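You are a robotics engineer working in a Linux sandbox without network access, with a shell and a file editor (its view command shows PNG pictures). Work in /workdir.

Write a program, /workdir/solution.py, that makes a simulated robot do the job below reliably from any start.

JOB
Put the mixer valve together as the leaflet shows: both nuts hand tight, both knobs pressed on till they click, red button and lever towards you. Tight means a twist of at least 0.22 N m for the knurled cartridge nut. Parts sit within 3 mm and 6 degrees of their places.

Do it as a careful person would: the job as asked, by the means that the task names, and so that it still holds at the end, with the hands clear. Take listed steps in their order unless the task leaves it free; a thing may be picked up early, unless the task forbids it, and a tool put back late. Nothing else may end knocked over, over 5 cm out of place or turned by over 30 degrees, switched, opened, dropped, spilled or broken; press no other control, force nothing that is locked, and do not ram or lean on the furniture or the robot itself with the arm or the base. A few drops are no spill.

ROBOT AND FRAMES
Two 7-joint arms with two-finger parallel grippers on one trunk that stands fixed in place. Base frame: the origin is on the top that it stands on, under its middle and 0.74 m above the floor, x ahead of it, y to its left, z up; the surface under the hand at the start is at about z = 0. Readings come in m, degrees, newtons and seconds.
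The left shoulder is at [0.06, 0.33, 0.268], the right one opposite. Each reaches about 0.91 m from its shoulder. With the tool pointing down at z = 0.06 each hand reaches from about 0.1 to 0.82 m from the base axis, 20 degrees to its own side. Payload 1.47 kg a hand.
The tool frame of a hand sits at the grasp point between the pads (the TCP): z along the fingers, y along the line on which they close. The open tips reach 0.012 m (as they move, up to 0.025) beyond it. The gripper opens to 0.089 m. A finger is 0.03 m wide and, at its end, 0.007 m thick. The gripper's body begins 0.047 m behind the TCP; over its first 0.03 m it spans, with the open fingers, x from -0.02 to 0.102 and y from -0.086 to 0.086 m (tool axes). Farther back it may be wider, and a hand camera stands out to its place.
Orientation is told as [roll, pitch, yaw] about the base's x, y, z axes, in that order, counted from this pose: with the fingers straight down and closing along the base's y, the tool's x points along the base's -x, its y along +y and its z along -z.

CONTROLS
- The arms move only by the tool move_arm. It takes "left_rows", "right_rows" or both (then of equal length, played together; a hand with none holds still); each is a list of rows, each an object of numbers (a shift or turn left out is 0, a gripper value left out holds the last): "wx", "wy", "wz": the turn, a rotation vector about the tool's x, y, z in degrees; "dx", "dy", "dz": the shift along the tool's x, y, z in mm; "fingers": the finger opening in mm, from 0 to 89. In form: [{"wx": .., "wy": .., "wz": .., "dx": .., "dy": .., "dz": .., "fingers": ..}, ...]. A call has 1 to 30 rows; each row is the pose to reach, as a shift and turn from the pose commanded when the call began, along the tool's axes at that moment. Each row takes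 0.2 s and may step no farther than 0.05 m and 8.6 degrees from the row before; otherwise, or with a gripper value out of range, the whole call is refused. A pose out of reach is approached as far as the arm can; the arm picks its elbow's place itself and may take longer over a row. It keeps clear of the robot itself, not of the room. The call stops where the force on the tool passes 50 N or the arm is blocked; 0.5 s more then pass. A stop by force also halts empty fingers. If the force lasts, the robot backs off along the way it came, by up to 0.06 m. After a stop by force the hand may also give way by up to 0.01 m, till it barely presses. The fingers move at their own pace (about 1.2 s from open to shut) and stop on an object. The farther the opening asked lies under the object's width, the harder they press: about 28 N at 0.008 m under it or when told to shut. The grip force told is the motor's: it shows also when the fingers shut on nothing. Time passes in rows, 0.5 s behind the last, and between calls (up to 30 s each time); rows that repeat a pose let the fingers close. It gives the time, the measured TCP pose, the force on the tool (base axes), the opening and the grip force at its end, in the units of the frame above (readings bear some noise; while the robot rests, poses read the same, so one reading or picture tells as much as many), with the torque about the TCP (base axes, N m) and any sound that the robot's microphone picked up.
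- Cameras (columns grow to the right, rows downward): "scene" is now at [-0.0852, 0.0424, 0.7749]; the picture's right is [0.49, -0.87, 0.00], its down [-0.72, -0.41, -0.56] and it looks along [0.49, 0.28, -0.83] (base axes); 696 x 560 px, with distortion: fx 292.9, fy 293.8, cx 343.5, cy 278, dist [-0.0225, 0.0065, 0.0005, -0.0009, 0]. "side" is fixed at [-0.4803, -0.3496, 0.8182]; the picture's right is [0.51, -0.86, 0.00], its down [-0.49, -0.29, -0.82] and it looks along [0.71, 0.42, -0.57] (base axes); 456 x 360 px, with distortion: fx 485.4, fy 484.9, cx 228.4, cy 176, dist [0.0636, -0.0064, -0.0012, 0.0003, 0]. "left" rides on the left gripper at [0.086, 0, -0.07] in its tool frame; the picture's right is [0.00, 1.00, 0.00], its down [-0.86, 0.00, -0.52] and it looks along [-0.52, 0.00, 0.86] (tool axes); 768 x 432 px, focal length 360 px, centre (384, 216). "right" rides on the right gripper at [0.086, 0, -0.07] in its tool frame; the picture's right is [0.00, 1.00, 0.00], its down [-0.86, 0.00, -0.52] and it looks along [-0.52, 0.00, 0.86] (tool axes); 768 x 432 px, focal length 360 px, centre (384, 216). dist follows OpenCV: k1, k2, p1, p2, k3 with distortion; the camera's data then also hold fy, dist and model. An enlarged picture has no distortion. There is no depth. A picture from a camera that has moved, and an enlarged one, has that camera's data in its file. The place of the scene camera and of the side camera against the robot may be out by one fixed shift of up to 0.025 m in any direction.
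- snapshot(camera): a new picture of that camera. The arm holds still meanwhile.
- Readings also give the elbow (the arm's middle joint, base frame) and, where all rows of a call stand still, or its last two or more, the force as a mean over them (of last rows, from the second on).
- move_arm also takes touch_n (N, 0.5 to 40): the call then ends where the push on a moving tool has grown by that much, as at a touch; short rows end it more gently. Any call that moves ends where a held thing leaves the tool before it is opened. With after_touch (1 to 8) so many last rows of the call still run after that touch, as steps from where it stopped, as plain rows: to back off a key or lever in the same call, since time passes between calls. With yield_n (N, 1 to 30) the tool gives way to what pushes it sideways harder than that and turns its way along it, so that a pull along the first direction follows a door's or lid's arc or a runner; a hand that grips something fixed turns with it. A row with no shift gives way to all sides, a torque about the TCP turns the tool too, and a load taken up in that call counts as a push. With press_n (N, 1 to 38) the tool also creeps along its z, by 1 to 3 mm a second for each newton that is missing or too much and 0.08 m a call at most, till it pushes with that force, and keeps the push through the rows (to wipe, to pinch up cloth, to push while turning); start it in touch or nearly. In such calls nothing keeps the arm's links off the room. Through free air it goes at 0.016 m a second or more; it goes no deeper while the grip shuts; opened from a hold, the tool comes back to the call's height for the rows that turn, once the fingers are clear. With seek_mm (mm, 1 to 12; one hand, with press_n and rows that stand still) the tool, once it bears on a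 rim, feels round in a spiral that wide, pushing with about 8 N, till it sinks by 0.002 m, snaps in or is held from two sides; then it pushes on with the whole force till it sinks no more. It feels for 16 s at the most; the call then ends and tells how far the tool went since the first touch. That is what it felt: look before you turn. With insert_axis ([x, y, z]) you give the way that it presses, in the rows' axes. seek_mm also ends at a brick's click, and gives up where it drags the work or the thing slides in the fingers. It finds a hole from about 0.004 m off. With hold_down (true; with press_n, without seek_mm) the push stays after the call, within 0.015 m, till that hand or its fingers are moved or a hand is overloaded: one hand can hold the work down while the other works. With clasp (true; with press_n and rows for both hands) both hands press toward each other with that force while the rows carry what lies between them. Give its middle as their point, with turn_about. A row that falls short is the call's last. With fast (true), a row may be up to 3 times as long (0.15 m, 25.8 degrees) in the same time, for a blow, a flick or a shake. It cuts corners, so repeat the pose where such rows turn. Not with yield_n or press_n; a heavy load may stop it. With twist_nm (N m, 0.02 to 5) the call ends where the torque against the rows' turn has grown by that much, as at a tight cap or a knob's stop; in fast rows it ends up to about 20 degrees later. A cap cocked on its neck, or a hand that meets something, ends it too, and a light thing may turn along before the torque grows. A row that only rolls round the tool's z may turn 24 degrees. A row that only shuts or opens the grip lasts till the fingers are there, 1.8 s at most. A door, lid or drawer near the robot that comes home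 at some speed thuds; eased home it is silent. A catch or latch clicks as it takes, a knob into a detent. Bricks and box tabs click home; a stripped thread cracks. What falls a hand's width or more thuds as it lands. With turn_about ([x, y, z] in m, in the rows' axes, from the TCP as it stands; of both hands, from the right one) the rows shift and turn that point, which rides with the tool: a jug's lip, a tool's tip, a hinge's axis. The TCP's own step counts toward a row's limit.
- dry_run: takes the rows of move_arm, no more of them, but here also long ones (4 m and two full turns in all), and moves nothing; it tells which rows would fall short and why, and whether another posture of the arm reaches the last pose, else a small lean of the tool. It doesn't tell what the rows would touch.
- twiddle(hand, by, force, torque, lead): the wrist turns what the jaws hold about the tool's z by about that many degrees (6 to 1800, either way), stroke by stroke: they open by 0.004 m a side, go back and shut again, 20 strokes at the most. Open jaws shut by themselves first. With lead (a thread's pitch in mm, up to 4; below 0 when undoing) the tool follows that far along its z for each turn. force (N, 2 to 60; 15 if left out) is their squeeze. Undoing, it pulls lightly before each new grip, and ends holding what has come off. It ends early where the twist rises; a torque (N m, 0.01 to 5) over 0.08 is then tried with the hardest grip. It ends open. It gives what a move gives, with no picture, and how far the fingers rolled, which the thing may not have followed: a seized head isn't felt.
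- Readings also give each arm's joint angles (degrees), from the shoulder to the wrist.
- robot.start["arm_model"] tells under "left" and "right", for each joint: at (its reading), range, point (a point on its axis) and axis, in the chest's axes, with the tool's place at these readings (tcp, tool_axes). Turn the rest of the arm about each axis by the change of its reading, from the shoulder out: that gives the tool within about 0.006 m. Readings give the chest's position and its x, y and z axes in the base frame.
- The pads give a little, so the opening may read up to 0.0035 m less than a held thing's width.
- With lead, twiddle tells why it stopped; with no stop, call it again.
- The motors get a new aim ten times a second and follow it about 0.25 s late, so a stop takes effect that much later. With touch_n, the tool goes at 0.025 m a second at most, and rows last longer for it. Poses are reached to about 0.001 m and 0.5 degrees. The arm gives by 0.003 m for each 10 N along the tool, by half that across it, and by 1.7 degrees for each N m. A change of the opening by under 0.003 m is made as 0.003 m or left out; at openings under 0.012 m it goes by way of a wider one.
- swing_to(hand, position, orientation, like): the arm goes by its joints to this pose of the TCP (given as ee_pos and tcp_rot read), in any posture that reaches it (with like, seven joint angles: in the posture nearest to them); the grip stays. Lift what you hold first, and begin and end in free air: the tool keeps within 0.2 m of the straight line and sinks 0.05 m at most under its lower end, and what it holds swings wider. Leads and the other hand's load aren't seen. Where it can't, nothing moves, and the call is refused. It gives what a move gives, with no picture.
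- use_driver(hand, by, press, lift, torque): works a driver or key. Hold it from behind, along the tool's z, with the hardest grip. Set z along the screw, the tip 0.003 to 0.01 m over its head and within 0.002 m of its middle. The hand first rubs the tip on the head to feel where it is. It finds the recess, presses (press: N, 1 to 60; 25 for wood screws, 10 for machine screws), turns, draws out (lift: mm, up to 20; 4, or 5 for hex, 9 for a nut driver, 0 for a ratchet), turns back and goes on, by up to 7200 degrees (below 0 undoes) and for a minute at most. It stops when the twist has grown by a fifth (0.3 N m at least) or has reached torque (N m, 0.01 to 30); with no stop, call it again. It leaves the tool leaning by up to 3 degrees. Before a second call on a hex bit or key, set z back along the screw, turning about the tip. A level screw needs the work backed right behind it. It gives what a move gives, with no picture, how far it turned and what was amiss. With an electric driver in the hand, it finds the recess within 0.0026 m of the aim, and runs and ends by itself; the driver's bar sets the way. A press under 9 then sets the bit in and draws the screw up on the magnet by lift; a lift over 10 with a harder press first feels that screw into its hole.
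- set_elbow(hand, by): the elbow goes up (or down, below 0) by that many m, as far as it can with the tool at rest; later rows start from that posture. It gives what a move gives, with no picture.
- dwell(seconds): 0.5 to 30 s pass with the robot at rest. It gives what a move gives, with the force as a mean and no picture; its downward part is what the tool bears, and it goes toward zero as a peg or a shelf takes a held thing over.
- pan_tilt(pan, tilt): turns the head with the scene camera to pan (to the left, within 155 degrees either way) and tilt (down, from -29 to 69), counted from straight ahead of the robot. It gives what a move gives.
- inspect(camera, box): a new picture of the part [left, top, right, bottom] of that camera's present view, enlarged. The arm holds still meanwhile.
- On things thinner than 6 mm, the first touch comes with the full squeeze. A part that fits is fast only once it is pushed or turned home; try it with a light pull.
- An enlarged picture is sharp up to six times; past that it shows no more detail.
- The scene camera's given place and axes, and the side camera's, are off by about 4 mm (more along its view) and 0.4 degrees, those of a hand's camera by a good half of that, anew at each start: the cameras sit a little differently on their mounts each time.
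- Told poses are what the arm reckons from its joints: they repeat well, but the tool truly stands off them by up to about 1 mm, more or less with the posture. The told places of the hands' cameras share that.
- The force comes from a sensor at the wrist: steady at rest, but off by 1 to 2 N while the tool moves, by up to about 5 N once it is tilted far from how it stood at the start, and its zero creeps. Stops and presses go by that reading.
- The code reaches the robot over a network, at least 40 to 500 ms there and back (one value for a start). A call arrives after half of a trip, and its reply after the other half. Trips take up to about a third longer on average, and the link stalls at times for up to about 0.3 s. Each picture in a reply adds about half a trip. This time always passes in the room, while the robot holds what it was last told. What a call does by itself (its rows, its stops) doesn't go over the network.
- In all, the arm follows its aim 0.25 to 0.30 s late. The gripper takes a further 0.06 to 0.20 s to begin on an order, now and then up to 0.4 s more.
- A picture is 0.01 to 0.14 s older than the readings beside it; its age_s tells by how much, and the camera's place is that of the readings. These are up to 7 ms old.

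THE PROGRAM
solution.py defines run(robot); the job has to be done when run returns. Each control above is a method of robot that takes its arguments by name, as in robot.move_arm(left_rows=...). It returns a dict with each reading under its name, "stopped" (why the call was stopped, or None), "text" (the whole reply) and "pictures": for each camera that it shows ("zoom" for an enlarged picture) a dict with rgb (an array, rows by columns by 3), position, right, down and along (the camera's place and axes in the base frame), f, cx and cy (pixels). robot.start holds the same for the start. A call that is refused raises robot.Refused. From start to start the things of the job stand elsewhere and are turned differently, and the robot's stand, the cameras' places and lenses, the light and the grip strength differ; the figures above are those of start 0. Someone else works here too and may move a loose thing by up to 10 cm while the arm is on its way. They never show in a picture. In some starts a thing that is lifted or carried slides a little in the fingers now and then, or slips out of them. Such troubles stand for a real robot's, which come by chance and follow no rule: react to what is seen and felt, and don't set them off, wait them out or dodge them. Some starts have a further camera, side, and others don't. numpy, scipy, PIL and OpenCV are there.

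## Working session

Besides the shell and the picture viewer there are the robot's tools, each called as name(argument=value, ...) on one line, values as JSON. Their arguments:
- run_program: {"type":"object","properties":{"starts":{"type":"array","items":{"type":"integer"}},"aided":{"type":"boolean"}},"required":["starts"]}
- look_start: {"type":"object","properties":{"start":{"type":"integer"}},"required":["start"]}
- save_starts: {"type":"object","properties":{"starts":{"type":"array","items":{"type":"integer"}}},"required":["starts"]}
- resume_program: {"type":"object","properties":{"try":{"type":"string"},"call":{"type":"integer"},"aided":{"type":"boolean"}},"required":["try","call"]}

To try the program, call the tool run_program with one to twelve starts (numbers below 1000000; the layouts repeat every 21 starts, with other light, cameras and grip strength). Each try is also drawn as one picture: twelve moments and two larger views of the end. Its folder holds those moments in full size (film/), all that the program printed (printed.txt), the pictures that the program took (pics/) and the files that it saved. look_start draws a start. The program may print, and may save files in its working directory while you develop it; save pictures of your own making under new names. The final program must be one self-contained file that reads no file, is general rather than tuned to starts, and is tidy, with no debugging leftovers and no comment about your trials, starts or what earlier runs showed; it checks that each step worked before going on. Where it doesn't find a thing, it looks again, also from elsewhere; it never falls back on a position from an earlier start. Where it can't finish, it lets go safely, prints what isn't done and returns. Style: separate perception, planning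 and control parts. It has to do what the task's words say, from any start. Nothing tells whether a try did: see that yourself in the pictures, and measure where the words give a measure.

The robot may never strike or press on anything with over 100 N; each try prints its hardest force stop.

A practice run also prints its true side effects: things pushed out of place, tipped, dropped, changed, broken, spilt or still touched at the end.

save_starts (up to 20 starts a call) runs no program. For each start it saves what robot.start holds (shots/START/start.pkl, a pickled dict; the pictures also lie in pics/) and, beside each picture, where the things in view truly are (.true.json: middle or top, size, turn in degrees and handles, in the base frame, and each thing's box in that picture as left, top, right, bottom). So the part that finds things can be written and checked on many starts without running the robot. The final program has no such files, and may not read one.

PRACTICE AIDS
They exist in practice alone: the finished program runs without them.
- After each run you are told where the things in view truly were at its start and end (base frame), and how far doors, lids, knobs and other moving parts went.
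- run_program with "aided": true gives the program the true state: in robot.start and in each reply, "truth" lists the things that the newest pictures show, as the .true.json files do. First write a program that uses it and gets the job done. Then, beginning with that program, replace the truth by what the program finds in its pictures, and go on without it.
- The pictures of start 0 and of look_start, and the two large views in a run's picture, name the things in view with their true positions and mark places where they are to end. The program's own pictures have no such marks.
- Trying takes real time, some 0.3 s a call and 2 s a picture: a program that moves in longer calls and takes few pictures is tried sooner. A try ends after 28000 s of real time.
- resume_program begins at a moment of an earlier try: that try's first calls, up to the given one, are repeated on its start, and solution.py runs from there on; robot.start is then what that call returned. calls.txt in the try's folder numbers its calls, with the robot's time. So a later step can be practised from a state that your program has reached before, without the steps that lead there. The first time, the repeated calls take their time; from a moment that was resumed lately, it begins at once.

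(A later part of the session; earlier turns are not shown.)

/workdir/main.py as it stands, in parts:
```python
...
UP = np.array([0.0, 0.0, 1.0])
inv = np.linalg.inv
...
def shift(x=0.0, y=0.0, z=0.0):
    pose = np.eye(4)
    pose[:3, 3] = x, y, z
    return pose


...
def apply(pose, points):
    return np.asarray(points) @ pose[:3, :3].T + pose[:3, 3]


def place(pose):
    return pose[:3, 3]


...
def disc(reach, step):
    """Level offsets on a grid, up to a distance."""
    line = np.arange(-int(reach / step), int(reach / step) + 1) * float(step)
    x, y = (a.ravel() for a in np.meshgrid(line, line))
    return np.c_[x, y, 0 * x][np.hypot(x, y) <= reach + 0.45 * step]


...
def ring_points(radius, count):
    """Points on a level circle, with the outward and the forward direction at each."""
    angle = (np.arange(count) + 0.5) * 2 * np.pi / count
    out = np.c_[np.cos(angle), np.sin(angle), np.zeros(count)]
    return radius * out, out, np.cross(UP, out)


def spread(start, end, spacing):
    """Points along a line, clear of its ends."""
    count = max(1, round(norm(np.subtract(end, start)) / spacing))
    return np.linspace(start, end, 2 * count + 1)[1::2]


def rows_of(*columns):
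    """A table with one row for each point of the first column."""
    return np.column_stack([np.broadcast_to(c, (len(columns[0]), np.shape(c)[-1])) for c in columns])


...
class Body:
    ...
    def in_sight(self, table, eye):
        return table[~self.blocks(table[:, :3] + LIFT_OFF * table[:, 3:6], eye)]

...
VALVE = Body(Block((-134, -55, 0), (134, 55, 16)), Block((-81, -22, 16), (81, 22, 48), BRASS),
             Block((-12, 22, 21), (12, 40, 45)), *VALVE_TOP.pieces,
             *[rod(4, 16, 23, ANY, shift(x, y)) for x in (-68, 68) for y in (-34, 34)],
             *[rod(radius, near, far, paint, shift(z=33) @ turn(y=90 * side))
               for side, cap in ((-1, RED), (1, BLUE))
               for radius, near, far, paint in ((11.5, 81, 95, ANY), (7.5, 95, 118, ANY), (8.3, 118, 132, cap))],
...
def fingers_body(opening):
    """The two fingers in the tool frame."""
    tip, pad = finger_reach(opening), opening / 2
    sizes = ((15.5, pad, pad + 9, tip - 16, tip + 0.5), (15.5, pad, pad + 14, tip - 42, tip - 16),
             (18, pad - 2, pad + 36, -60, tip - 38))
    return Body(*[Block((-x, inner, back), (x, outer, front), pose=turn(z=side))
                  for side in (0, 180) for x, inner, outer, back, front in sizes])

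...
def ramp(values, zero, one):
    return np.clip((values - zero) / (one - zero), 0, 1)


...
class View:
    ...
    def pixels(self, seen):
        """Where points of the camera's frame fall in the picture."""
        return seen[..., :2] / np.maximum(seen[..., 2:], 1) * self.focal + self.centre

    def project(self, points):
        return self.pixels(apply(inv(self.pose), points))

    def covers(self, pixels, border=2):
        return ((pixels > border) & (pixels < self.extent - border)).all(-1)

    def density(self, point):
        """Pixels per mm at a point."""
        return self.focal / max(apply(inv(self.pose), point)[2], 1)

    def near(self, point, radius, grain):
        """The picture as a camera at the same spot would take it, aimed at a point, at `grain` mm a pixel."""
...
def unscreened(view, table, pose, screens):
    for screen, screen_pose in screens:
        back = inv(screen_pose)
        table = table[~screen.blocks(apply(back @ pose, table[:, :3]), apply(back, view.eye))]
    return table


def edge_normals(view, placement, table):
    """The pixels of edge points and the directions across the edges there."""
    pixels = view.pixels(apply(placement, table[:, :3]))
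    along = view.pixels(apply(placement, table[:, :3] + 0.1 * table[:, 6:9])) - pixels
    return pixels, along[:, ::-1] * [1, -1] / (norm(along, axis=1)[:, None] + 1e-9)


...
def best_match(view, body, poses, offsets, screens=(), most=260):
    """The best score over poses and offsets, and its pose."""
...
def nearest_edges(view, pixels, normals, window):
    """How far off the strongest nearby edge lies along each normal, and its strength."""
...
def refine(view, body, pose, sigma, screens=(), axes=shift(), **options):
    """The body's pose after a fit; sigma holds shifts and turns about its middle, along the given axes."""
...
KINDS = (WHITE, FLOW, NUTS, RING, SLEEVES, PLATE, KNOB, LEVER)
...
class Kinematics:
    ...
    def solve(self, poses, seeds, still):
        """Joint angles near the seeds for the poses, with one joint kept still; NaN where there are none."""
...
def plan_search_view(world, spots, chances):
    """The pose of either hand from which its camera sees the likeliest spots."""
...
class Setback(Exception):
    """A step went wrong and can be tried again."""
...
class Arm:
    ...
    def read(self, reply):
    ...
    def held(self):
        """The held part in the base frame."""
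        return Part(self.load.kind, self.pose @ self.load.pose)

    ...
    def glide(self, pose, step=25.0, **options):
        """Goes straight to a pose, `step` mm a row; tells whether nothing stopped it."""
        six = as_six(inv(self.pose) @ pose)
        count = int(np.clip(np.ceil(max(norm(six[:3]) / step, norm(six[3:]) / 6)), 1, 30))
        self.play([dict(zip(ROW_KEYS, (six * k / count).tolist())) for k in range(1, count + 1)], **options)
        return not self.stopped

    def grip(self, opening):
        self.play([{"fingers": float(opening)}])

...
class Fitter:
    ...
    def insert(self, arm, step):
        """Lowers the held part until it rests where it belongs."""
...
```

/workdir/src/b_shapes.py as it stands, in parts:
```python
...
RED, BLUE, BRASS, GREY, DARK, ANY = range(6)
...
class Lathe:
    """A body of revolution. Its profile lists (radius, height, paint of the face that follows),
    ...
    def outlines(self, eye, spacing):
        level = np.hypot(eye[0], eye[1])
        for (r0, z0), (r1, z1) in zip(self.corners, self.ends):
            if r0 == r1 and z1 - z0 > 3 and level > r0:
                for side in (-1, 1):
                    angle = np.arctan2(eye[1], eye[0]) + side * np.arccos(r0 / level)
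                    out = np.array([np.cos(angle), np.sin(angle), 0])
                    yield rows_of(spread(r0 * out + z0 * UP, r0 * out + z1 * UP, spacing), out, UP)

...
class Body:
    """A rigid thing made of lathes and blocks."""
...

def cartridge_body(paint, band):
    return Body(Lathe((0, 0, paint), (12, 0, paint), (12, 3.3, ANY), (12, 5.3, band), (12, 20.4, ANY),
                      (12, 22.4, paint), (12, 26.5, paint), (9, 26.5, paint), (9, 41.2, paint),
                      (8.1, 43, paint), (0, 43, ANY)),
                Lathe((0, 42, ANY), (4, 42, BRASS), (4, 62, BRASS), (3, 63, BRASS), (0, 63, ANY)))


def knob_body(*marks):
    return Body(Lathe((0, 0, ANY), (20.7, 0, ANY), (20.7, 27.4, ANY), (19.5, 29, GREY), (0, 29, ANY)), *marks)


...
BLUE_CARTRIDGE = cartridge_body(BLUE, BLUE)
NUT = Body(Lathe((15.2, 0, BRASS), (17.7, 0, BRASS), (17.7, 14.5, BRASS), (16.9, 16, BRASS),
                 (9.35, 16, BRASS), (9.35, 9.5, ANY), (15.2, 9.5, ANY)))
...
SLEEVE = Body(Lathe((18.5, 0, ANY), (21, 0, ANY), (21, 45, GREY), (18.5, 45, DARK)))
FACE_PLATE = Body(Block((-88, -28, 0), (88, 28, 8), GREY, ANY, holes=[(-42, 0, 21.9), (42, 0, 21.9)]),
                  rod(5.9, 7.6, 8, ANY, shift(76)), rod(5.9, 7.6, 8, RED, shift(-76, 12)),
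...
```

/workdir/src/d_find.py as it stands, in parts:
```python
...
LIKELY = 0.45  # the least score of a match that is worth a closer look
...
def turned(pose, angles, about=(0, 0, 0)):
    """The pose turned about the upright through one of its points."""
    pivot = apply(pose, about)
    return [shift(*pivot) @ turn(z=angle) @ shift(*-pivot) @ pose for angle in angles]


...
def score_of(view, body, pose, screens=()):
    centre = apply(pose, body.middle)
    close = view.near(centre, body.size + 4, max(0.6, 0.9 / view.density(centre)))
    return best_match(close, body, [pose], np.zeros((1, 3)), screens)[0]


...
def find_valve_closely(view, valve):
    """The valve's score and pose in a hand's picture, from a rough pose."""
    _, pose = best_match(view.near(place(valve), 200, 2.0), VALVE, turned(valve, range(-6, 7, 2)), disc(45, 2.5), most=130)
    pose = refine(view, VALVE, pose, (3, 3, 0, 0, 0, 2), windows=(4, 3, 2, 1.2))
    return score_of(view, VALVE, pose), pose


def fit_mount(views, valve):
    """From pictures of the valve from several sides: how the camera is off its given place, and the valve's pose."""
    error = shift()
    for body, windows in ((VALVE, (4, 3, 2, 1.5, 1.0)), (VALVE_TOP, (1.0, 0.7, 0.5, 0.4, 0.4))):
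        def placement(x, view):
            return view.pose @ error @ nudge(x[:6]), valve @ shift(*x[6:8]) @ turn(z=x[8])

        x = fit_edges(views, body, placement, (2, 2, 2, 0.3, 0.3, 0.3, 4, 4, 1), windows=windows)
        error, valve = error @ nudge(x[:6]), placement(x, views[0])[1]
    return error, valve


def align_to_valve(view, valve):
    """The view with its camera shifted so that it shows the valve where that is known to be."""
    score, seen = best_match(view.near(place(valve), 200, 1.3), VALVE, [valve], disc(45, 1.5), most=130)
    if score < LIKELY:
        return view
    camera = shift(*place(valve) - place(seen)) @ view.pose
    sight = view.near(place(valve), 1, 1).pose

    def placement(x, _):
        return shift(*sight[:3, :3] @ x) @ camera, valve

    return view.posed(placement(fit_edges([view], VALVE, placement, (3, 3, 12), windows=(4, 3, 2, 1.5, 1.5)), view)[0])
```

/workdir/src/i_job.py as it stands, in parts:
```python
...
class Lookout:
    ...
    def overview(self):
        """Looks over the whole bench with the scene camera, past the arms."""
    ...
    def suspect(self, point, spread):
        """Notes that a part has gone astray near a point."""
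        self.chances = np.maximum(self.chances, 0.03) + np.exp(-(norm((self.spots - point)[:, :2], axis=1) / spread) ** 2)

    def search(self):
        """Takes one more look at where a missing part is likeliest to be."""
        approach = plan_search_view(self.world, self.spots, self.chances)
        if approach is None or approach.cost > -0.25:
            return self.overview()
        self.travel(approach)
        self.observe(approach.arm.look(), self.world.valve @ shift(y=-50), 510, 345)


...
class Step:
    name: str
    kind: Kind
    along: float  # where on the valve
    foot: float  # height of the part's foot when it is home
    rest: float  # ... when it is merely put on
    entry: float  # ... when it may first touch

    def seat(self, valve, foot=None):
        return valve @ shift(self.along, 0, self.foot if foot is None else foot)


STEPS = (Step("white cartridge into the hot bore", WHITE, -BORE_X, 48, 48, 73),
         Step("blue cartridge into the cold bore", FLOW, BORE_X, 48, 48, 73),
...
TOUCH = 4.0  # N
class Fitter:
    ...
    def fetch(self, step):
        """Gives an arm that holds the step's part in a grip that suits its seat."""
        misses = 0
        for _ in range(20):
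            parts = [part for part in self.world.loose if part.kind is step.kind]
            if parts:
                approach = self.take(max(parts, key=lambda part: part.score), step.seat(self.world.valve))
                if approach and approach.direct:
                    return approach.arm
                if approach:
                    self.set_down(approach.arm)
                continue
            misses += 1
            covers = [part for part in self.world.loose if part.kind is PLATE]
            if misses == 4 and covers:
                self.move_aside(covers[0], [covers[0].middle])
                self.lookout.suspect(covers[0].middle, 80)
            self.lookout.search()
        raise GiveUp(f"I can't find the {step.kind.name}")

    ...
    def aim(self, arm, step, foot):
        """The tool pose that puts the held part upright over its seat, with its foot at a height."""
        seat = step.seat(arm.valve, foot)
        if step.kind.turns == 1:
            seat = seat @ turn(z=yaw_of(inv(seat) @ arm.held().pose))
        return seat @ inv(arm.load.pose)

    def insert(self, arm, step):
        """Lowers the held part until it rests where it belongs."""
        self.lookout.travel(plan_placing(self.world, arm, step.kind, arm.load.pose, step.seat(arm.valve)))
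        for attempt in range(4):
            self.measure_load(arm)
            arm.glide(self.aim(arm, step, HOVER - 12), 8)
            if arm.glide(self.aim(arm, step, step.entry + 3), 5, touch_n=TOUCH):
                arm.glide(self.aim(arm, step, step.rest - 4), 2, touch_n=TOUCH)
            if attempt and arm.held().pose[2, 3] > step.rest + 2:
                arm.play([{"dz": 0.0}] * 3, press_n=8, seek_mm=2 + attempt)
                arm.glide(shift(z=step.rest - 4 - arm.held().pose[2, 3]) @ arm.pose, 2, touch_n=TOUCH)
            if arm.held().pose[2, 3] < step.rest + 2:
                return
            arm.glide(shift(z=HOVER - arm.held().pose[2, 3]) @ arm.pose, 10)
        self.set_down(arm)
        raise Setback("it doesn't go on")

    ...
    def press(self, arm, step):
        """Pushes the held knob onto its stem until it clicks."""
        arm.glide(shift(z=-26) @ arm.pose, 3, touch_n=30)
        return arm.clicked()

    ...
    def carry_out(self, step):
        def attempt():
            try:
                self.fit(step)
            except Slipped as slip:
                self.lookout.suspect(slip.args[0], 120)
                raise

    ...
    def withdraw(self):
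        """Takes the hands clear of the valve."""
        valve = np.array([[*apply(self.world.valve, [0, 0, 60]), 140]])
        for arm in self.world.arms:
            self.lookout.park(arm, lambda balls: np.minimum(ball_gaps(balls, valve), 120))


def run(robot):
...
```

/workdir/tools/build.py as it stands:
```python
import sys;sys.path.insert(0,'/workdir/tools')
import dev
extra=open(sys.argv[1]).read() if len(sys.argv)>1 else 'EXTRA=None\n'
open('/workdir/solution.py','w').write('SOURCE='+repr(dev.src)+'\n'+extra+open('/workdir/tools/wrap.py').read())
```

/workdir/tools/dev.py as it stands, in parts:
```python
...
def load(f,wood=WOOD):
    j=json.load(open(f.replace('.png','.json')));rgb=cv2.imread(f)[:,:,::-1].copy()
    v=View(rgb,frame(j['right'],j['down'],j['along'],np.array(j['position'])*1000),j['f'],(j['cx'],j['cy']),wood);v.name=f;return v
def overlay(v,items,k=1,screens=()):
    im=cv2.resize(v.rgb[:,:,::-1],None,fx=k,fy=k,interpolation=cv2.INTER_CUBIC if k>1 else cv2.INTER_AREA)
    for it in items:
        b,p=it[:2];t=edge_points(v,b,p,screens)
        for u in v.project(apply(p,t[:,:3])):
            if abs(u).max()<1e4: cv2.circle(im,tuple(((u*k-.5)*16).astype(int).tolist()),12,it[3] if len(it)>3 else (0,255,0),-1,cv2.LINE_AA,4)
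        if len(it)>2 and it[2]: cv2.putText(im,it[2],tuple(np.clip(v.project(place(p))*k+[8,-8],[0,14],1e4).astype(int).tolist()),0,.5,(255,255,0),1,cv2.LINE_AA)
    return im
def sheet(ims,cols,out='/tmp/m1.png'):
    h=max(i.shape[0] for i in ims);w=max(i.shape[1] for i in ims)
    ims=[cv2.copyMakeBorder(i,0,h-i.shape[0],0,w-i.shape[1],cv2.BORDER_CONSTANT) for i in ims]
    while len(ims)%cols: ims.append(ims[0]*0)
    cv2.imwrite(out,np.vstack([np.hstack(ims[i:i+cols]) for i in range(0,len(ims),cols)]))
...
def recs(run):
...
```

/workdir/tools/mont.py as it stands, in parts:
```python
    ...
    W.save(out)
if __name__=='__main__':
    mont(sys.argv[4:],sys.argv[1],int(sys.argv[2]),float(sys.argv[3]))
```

View /tmp/m1.png

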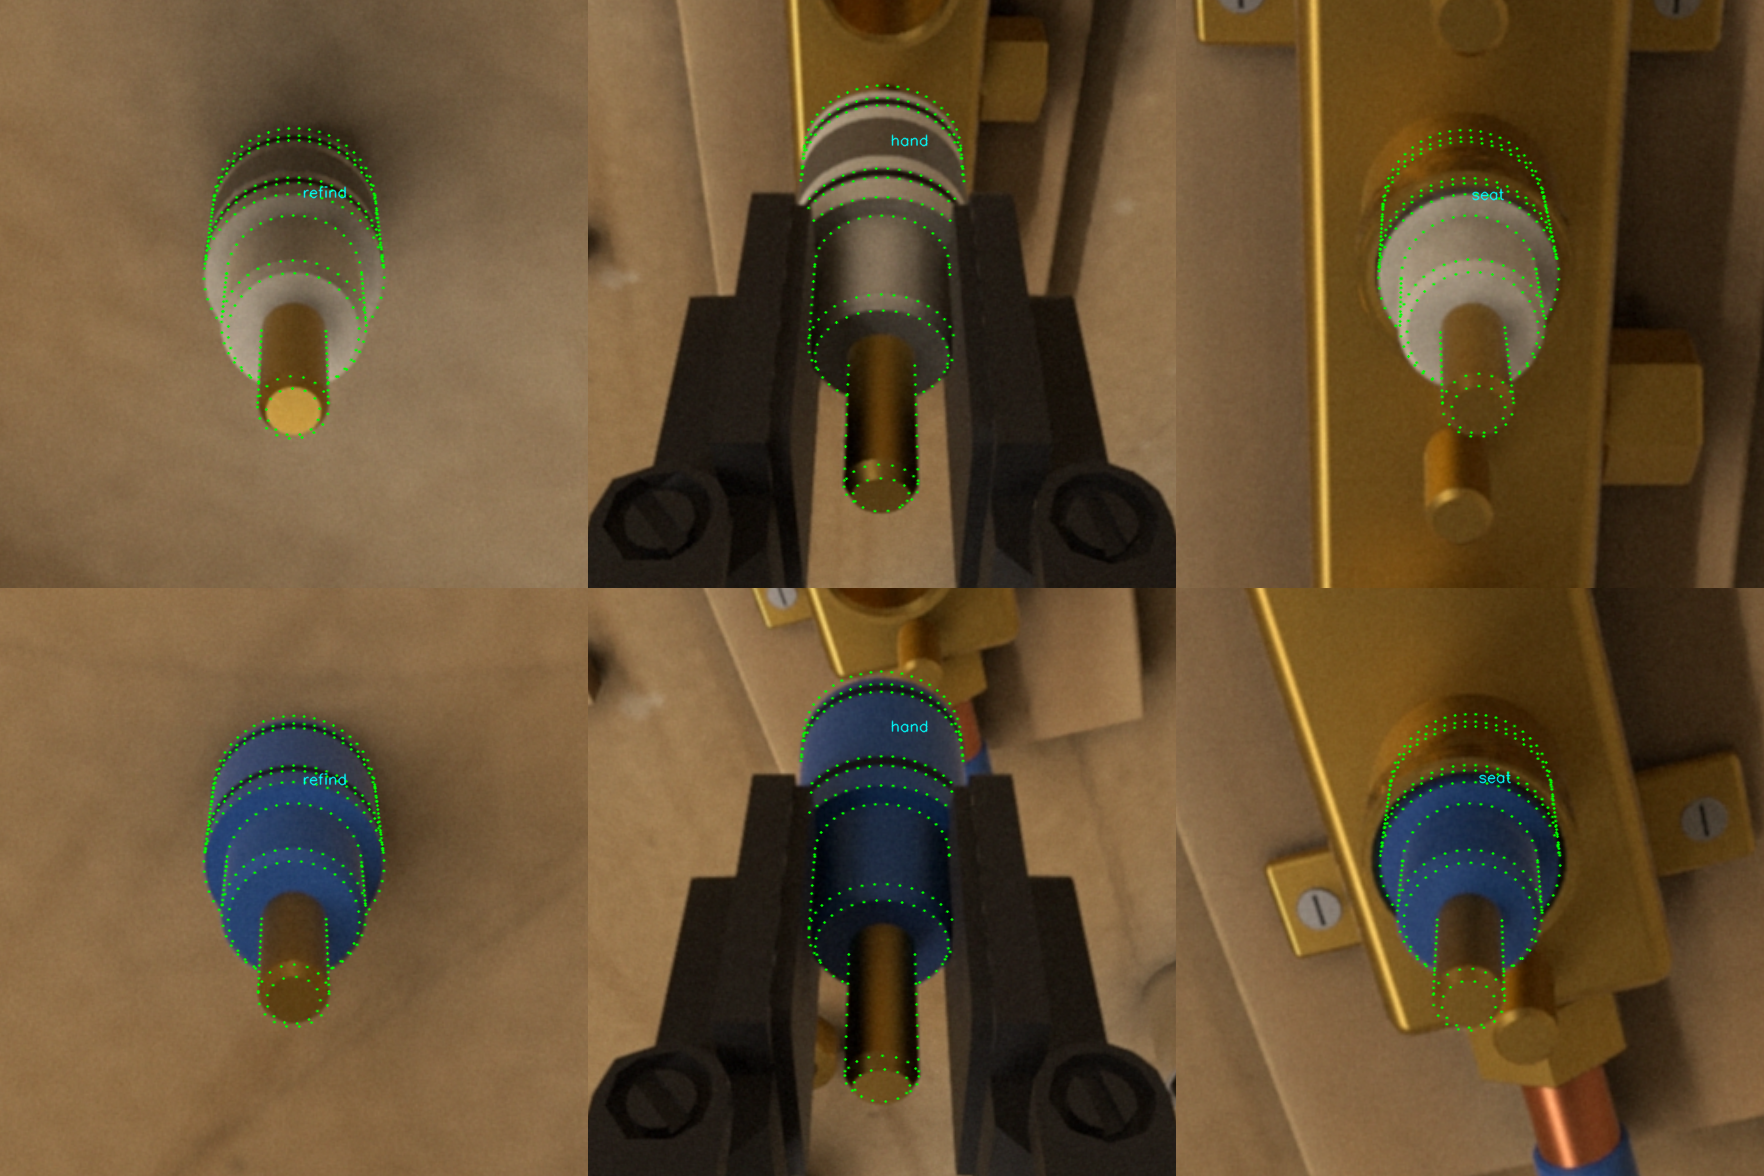

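```bash
cd /workdir; cat > tools/prof.py <<'E'
import sys;sys.path.insert(0,'/workdir/tools')
from dev import *
K={k.name:k for k in KINDS}
def bundle(items,body,rounds=(1.2,.8,.5,.4,.35)):
    """items: view,pose,screens,zsigma"""
    L=[p for p in body.pieces if isinstance(p,Lathe) and np.allclose(p.pose,np.eye(4))]
    C=[(p,i) for p in L for i in range(len(p.corners)) if p.corners[i][0]>0]
    X=np.zeros((len(C),2));Y=np.zeros((len(items),3));n=X.size+Y.size
    for w in rounds:
        A=[];b=[];W=[];ID=[]
        for m,(v,pose,scr,zs) in enumerate(items):
            ps=shift(*Y[m])@pose;eye=apply(inv(ps),v.eye);seen=inv(v.pose)@ps
            for c,(p,i) in enumerate(C):
                r,z=p.corners[i];nr,nz=p.normals[i]+p.normals[i-1]
                pts,out,fw=ring_points(r,int(6.3*r/.7))
                T=[rows_of(pts+z*UP,(nr*out+nz*UP)/np.hypot(nr,nz),fw)]
                r1,z1=p.ends[i]
                if r1==r and z1-z>3:
                    for s in(-1,1):
                        a=np.arctan2(eye[1],eye[0])+s*np.arccos(r/np.hypot(*eye[:2]));o=np.array([np.cos(a),np.sin(a),0])
                        T.append(rows_of(spread(r*o+z*UP,r*o+z1*UP,.7),o,UP))
                t=unscreened(v,body.in_sight(np.vstack(T),eye),ps,scr)
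                if len(t)<3: continue
                o=t[:,:3]*[1,1,0]/r;t[:,:3]+=X[c,0]*o+X[c,1]*UP
                px,nm=edge_normals(v,seen,t);dens=v.density(place(ps)+z*UP)
                gap,st=nearest_edges(v,px,nm,max(1.5,w*dens))
                d=lambda dv:((v.pixels(apply(seen,t[:,:3]+.01*dv))-px)*nm).sum(1)/.01/dens
                a=np.zeros((len(t),n));a[:,2*c]=d(o);a[:,2*c+1]=d(UP)
                for k in range(3): a[:,X.size+3*m+k]=d(ps[k,:3])
                A.append(a);b.append(gap/dens);W.append(ramp(st,.01,.04)*v.covers(px,4));ID.append(np.c_[np.full(len(t),c),st])
        A,b,W,ID=map(np.concatenate,(A,b,W,ID))
        sg=np.r_[np.tile([.5,1.0],len(C)),np.ravel([[3,3,it[3]] for it in items])]
        x=np.r_[X.ravel(),Y.ravel()];s=np.zeros(n)
        for _ in range(6):
            R=.2*W/((w/3)**2+(b-A@s)**2);s=np.linalg.solve(A.T*R@A+np.diag(sg**-2.),A.T@(R*b)-x/sg**2)
        x=x+s;X=x[:X.size].reshape(-1,2);Y=x[X.size:].reshape(-1,3)
    for c,(p,i) in enumerate(C):
        k=ID[:,0]==c
        if k.any(): print(p.corners[i],'->',p.corners[i]+X[c],'n',k.sum(),'found %.2f strength %.3f rms %.2f'%(W[k].mean(),np.median(ID[k,1]),np.sqrt((W[k]*(b-A@s)[k]**2).sum()/(W[k].sum()+1e-9))))
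    print(Y.T)
if __name__=='__main__':
    names=sys.argv[1].split(',');items=[]
    for run in sys.argv[2:]:
        rec=recs(run);last=None
        for r in rec:
            if r['tag']=='cal': valve=r['valve']
            if r['view'] and r.get('kind') and any(n in r['kind'] for n in names) and r['score']>.55:
                body=K[r['kind']].body
                if r['tag']=='refind': items.append((r['view'],shift(z=-r['pose'][2,3])@r['pose'],[],.1));z0=r['pose'][2,3];first=True
                if r['tag']=='hand' and first: items.append((r['view'],shift(z=-z0)@r['start'],[(fingers_body(r['opening']),r['tcp'])],.3));first=False
                if r['tag']=='seat': items.append((r['view'],r['start'],[(VALVE,valve)],.3))
    bundle(items,body)
E
for k in white,blue nut ring sleeve; do echo $k; python3 tools/prof.py $k 014_start0; done
```

```text
white,blue
[12.  0.] -> [11.66  1.47] n 252 found 0.87 strength 0.256 rms 0.24
[12.   3.3] -> [12.2   3.69] n 216 found 0.97 strength 0.294 rms 0.12
[12.   5.3] -> [11.91  4.99] n 350 found 0.95 strength 0.210 rms 0.15
[12.  20.4] -> [12.14 20.8 ] n 202 found 0.95 strength 0.323 rms 0.12
[12.  22.4] -> [11.81 21.97] n 284 found 1.00 strength 0.309 rms 0.11
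[12.  26.5] -> [11.9  26.45] n 361 found 0.96 strength 0.217 rms 0.12
[ 9.  26.5] -> [ 9.14 26.56] n 452 found 0.76 strength 0.073 rms 0.13
[ 9.  41.2] -> [ 9.05 41.05] n 372 found 0.89 strength 0.095 rms 0.13
[ 8.1 43. ] -> [ 8.2  42.98] n 359 found 0.78 strength 0.093 rms 0.15
[ 4. 42.] -> [ 3.88 42.  ] n 336 found 0.99 strength 0.239 rms 0.11
[ 4. 62.] -> [ 4.   60.75] n 204 found 0.91 strength 0.142 rms 0.12
[ 3. 63.] -> [ 3.01 62.55] n 162 found 0.95 strength 0.138 rms 0.12
[[ 0.24  0.03  0.67  0.03 -0.1   0.05]
 [-0.05 -0.33 -0.21  0.24 -0.42 -0.03]
 [-0.03 -0.18  0.32 -0.04  0.2   0.25]]
nut
[15.2  0. ] -> [15.53  0.33] n 63 found 1.00 strength 0.312 rms 0.05
[17.7  0. ] -> [17.71  0.35] n 695 found 0.86 strength 0.122 rms 0.18
[17.7 14.5] -> [17.59 14.66] n 792 found 0.90 strength 0.105 rms 0.17
[16.9 16. ] -> [16.96 15.92] n 912 found 0.92 strength 0.127 rms 0.10
[ 9.35 16.  ] -> [ 9.68 16.05] n 504 found 0.91 strength 0.190 rms 0.14
[9.35 9.5 ] -> [9.68 9.2 ] n 233 found 0.80 strength 0.062 rms 0.14
[[-0.14  0.26 -0.1   0.07  0.56 -0.01]
 [-0.22 -0.17  0.02 -0.07  1.45 -0.24]
 [ 0.03  0.17  0.31 -0.05 -0.19 -0.09]]
ring
[10.25  0.  ] -> [10.23  0.22] n 44 found 0.85 strength 0.424 rms 0.08
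[14.7  0. ] -> [14.7   0.07] n 356 found 0.99 strength 0.127 rms 0.17
[14.7  9. ] -> [14.81  8.82] n 523 found 0.98 strength 0.149 rms 0.06
[10.25  9.  ] -> [10.28  8.82] n 368 found 0.94 strength 0.246 rms 0.08
[9.25 7.5 ] -> [9.3  7.44] n 319 found 0.96 strength 0.128 rms 0.09
[9.25 1.6 ] -> [9.3  1.27] n 160 found 0.85 strength 0.177 rms 0.10
[[-0.18 -0.09 -0.24  0.26]
 [ 0.3   0.34  0.79 -0.23]
 [ 0.    0.02 -0.03 -0.21]]
sleeve
[18.5  0. ] -> [18.44  1.2 ] n 129 found 0.91 strength 0.536 rms 0.13
[21.  0.] -> [21.13  0.03] n 852 found 0.85 strength 0.085 rms 0.12
[21. 45.] -> [21.1  45.01] n 756 found 0.98 strength 0.262 rms 0.12
[18.5 45. ] -> [18.43 43.51] n 664 found 0.96 strength 0.376 rms 0.12
[[-0.11 -0.29  0.14  0.29]
 [ 0.37  0.45 -0.65  0.24]
 [ 0.04 -0.01 -0.18 -0.02]]
```

```bash
cd /workdir; python3 - <<'E'
import re
s=open('src/b_shapes.py').read()
a=s.index('def cartridge_body');b=s.index('def knob_body')
s=s[:a]+'''def cartridge_body(paint, band):
    return Body(Lathe((0, 0, paint), (10.8, 0, ANY), (11.9, 1.7, paint), (12, 3.6, ANY), (12, 5.0, band),
                      (12, 20.7, ANY), (12, 22.1, paint), (11.9, 26.5, paint), (9.05, 26.5, paint),
                      (9.05, 41.1, paint), (8.2, 43, paint), (0, 43, ANY)),
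                Lathe((0, 42, ANY), (3.95, 42, BRASS), (3.95, 60.8, BRASS), (3, 62.5, BRASS), (0, 62.5, ANY)))


'''+s[b:]
a=s.index('NUT = Body');b=s.index('FACE_PLATE = ')
s=s[:a]+'''NUT = Body(Lathe((15.5, 0, BRASS), (17.65, 0, BRASS), (17.65, 14.6, BRASS), (16.95, 16, BRASS),
                 (9.65, 16, BRASS), (9.65, 9.3, ANY), (15.5, 9.3, ANY)))
STOP_RING = Body(Lathe((10.25, 0, RED), (14.75, 0, RED), (14.75, 8.9, RED), (10.25, 8.9, RED),
                       (9.3, 7.5, RED), (9.3, 1.4, RED)))
SLEEVE = Body(Lathe((19.3, 0, GREY), (21.1, 0, ANY), (21.1, 45, GREY), (19.3, 45, ANY),
                    (18.45, 43.6, DARK), (18.45, 1.4, ANY)))
'''+s[b:]
open('src/b_shapes.py','w').write(s)
s=open('src/b_shapes.py').read()
s=s.replace("if r0 == r1 and z1 - z0 > 3","if abs(r0 - r1) < 0.2 and z1 - z0 > 3")
open('src/b_shapes.py','w').write(s)
E
python3 tools/prof.py sleeve 014_start0
cat > /tmp/a4.py <<'E'
import sys;sys.path.insert(0,'/workdir/tools')
from dev import *
fs=sorted(glob.glob('runs/014_start0/pics/*.png'))
ims=[]
p=np.array([396,-72,21.])
for f in fs:
    if int(os.path.basename(f)[:3])<225: continue
    v=load(f)
    if v.covers(v.project(p),5) and len(ims)<6:
        ims.append(overlay(v.near(p,90,.45),[]));print(f)
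sheet(ims,3)
E
python3 /tmp/a4.py
```

```text
[19.3  0. ] -> [19.29 -0.04] n 5 found 1.00 strength 0.464 rms 0.02
[21.1  0. ] -> [21.15 -0.04] n 852 found 0.85 strength 0.085 rms 0.13
[21.1 45. ] -> [21.1  44.99] n 756 found 0.98 strength 0.263 rms 0.12
[19.3 45. ] -> [19.34 45.17] n 692 found 0.97 strength 0.412 rms 0.12
[18.45 43.6 ] -> [18.45 43.4 ] n 636 found 0.98 strength 0.382 rms 0.12
[18.45  1.4 ] -> [18.39  1.23] n 148 found 0.93 strength 0.502 rms 0.12
[[-0.1  -0.29  0.11  0.36]
 [ 0.43  0.52 -0.59  0.31]
 [ 0.02 -0.07 -0.15  0.  ]]
runs/014_start0/pics/259_right.png
runs/014_start0/pics/266_zoom.png
runs/014_start0/pics/267_zoom.png
runs/014_start0/pics/275_zoom.png
runs/014_start0/pics/276_zoom.png
runs/014_start0/pics/287_zoom.png
```

View /tmp/m1.png

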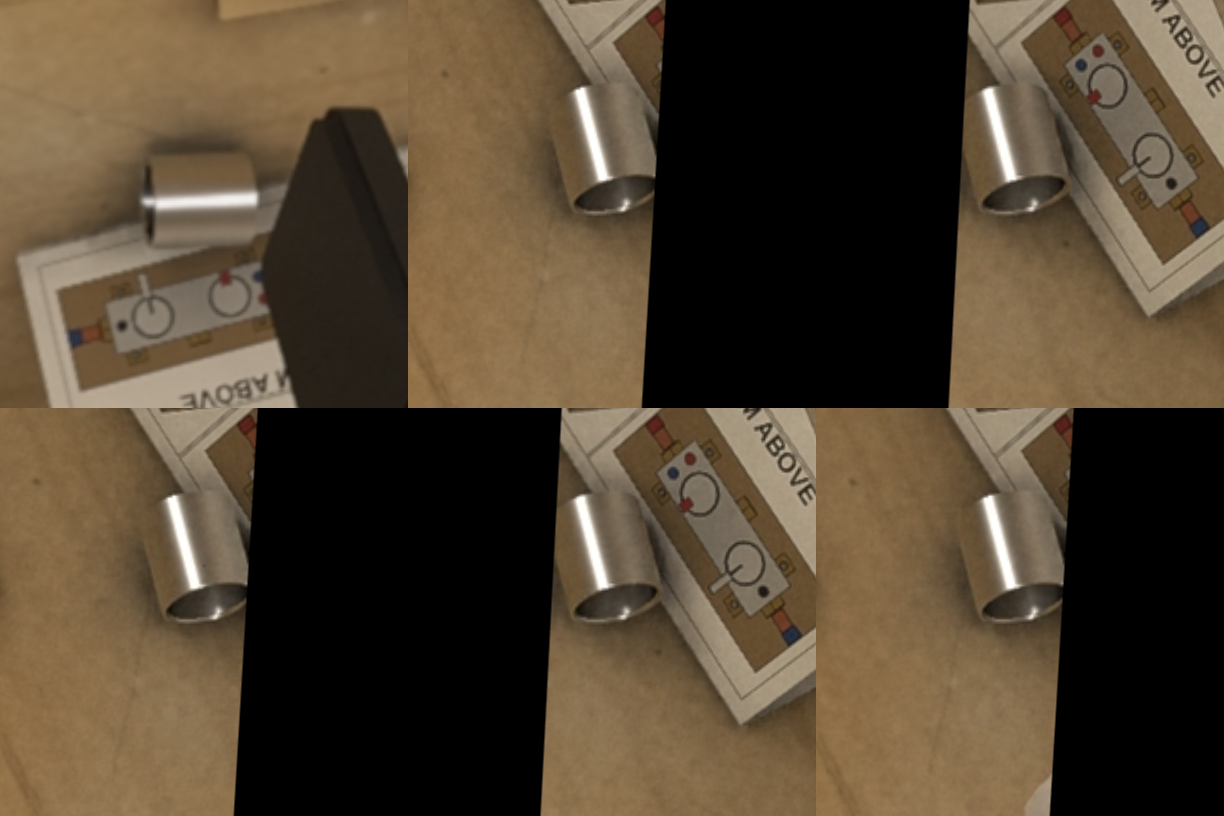

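```bash
cd /workdir; python3 - <<'E'
def sub(f,a,b):
    s=open(f).read();assert s.count(a)==1,(f,a,s.count(a));open(f,'w').write(s.replace(a,b))
sub('src/d_find.py','''    _, pose = best_match(view.near(place(valve), 200, 2.0), VALVE, turned(valve, range(-6, 7, 2)), disc(45, 2.5), most=130)
    pose = refine(view, VALVE, pose, (3, 3, 0, 0, 0, 2), windows=(4, 3, 2, 1.2))
    return score_of(view, VALVE, pose), pose
''','''    close = view.near(place(valve), 200, 2.0)
    score, pose = best_match(close, VALVE, turned(valve, range(-6, 7, 2)), disc(45, 2.5), most=130)
    return score, refine(view, VALVE, pose, (3, 3, 0, 0, 0, 2), windows=(4, 3, 2, 1.2))
''')
sub('src/d_find.py','(2, 2, 2, 0.3, 0.3, 0.3, 4, 4, 1)','(2.5, 2.5, 3, 0.3, 0.3, 0.3, 4, 4, 1)')
sub('src/i_job.py','''                if score < LIKELY:
                    raise Setback("the valve isn't''','''                if score < 0.35:
                    raise Setback("the valve isn't''')
sub('src/i_job.py','''                arm.glide(self.aim(arm, step, step.rest - 4), 2, touch_n=TOUCH)
            if attempt''','''                arm.glide(self.aim(arm, step, step.rest - 4 - 0.3 * step.push), 2, touch_n=step.push)
            if attempt''')
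sub('src/i_job.py','''arm.glide(shift(z=step.rest - 4 - arm.held().pose[2, 3]) @ arm.pose, 2, touch_n=TOUCH)''','''arm.glide(shift(z=step.rest - 8 - arm.held().pose[2, 3]) @ arm.pose, 2, touch_n=step.push)''')
sub('src/i_job.py','''    entry: float  # ... when it may first touch
''','''    entry: float  # ... when it may first touch
    push: float = 5.0  # the force that puts it on, in N
''')
sub('src/i_job.py','-BORE_X, 48, 48, 73)','-BORE_X, 48, 48, 73, 14)')
sub('src/i_job.py',' BORE_X, 48, 48, 73)',' BORE_X, 48, 48, 73, 14)')
sub('src/i_job.py','shift(z=-26) @ arm.pose, 3, touch_n=30','shift(z=-32) @ arm.pose, 3, touch_n=34')
sub('src/i_job.py','''    def search(self):
        """Takes one more look at where a missing part is likeliest to be."""
        approach = plan_search_view(self.world, self.spots, self.chances)
        if approach is None or approach.cost > -0.25:
            return self.overview()
''','''    def search(self):
        """Takes one more look at where a missing part is likeliest to be."""
        approach = plan_search_view(self.world, self.spots, self.chances)
''')
sub('src/i_job.py','''        for _ in range(20):
            parts''','''        for _ in range(12):
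            parts''')
sub('src/i_job.py','''            if misses == 4 and covers:''','''            if misses == 7:
                self.lookout.overview()
                continue
            if misses == 4 and covers and step.kind.body.high[2] < 20:''')
sub('src/i_job.py','''                self.lookout.suspect(slip.args[0], 120)
''','''                for arm in self.world.arms:
                    arm.grip(80)
                self.lookout.suspect(slip.args[0], 120)
''')
E
python3 tools/build.py
```

```text
(no output)
```

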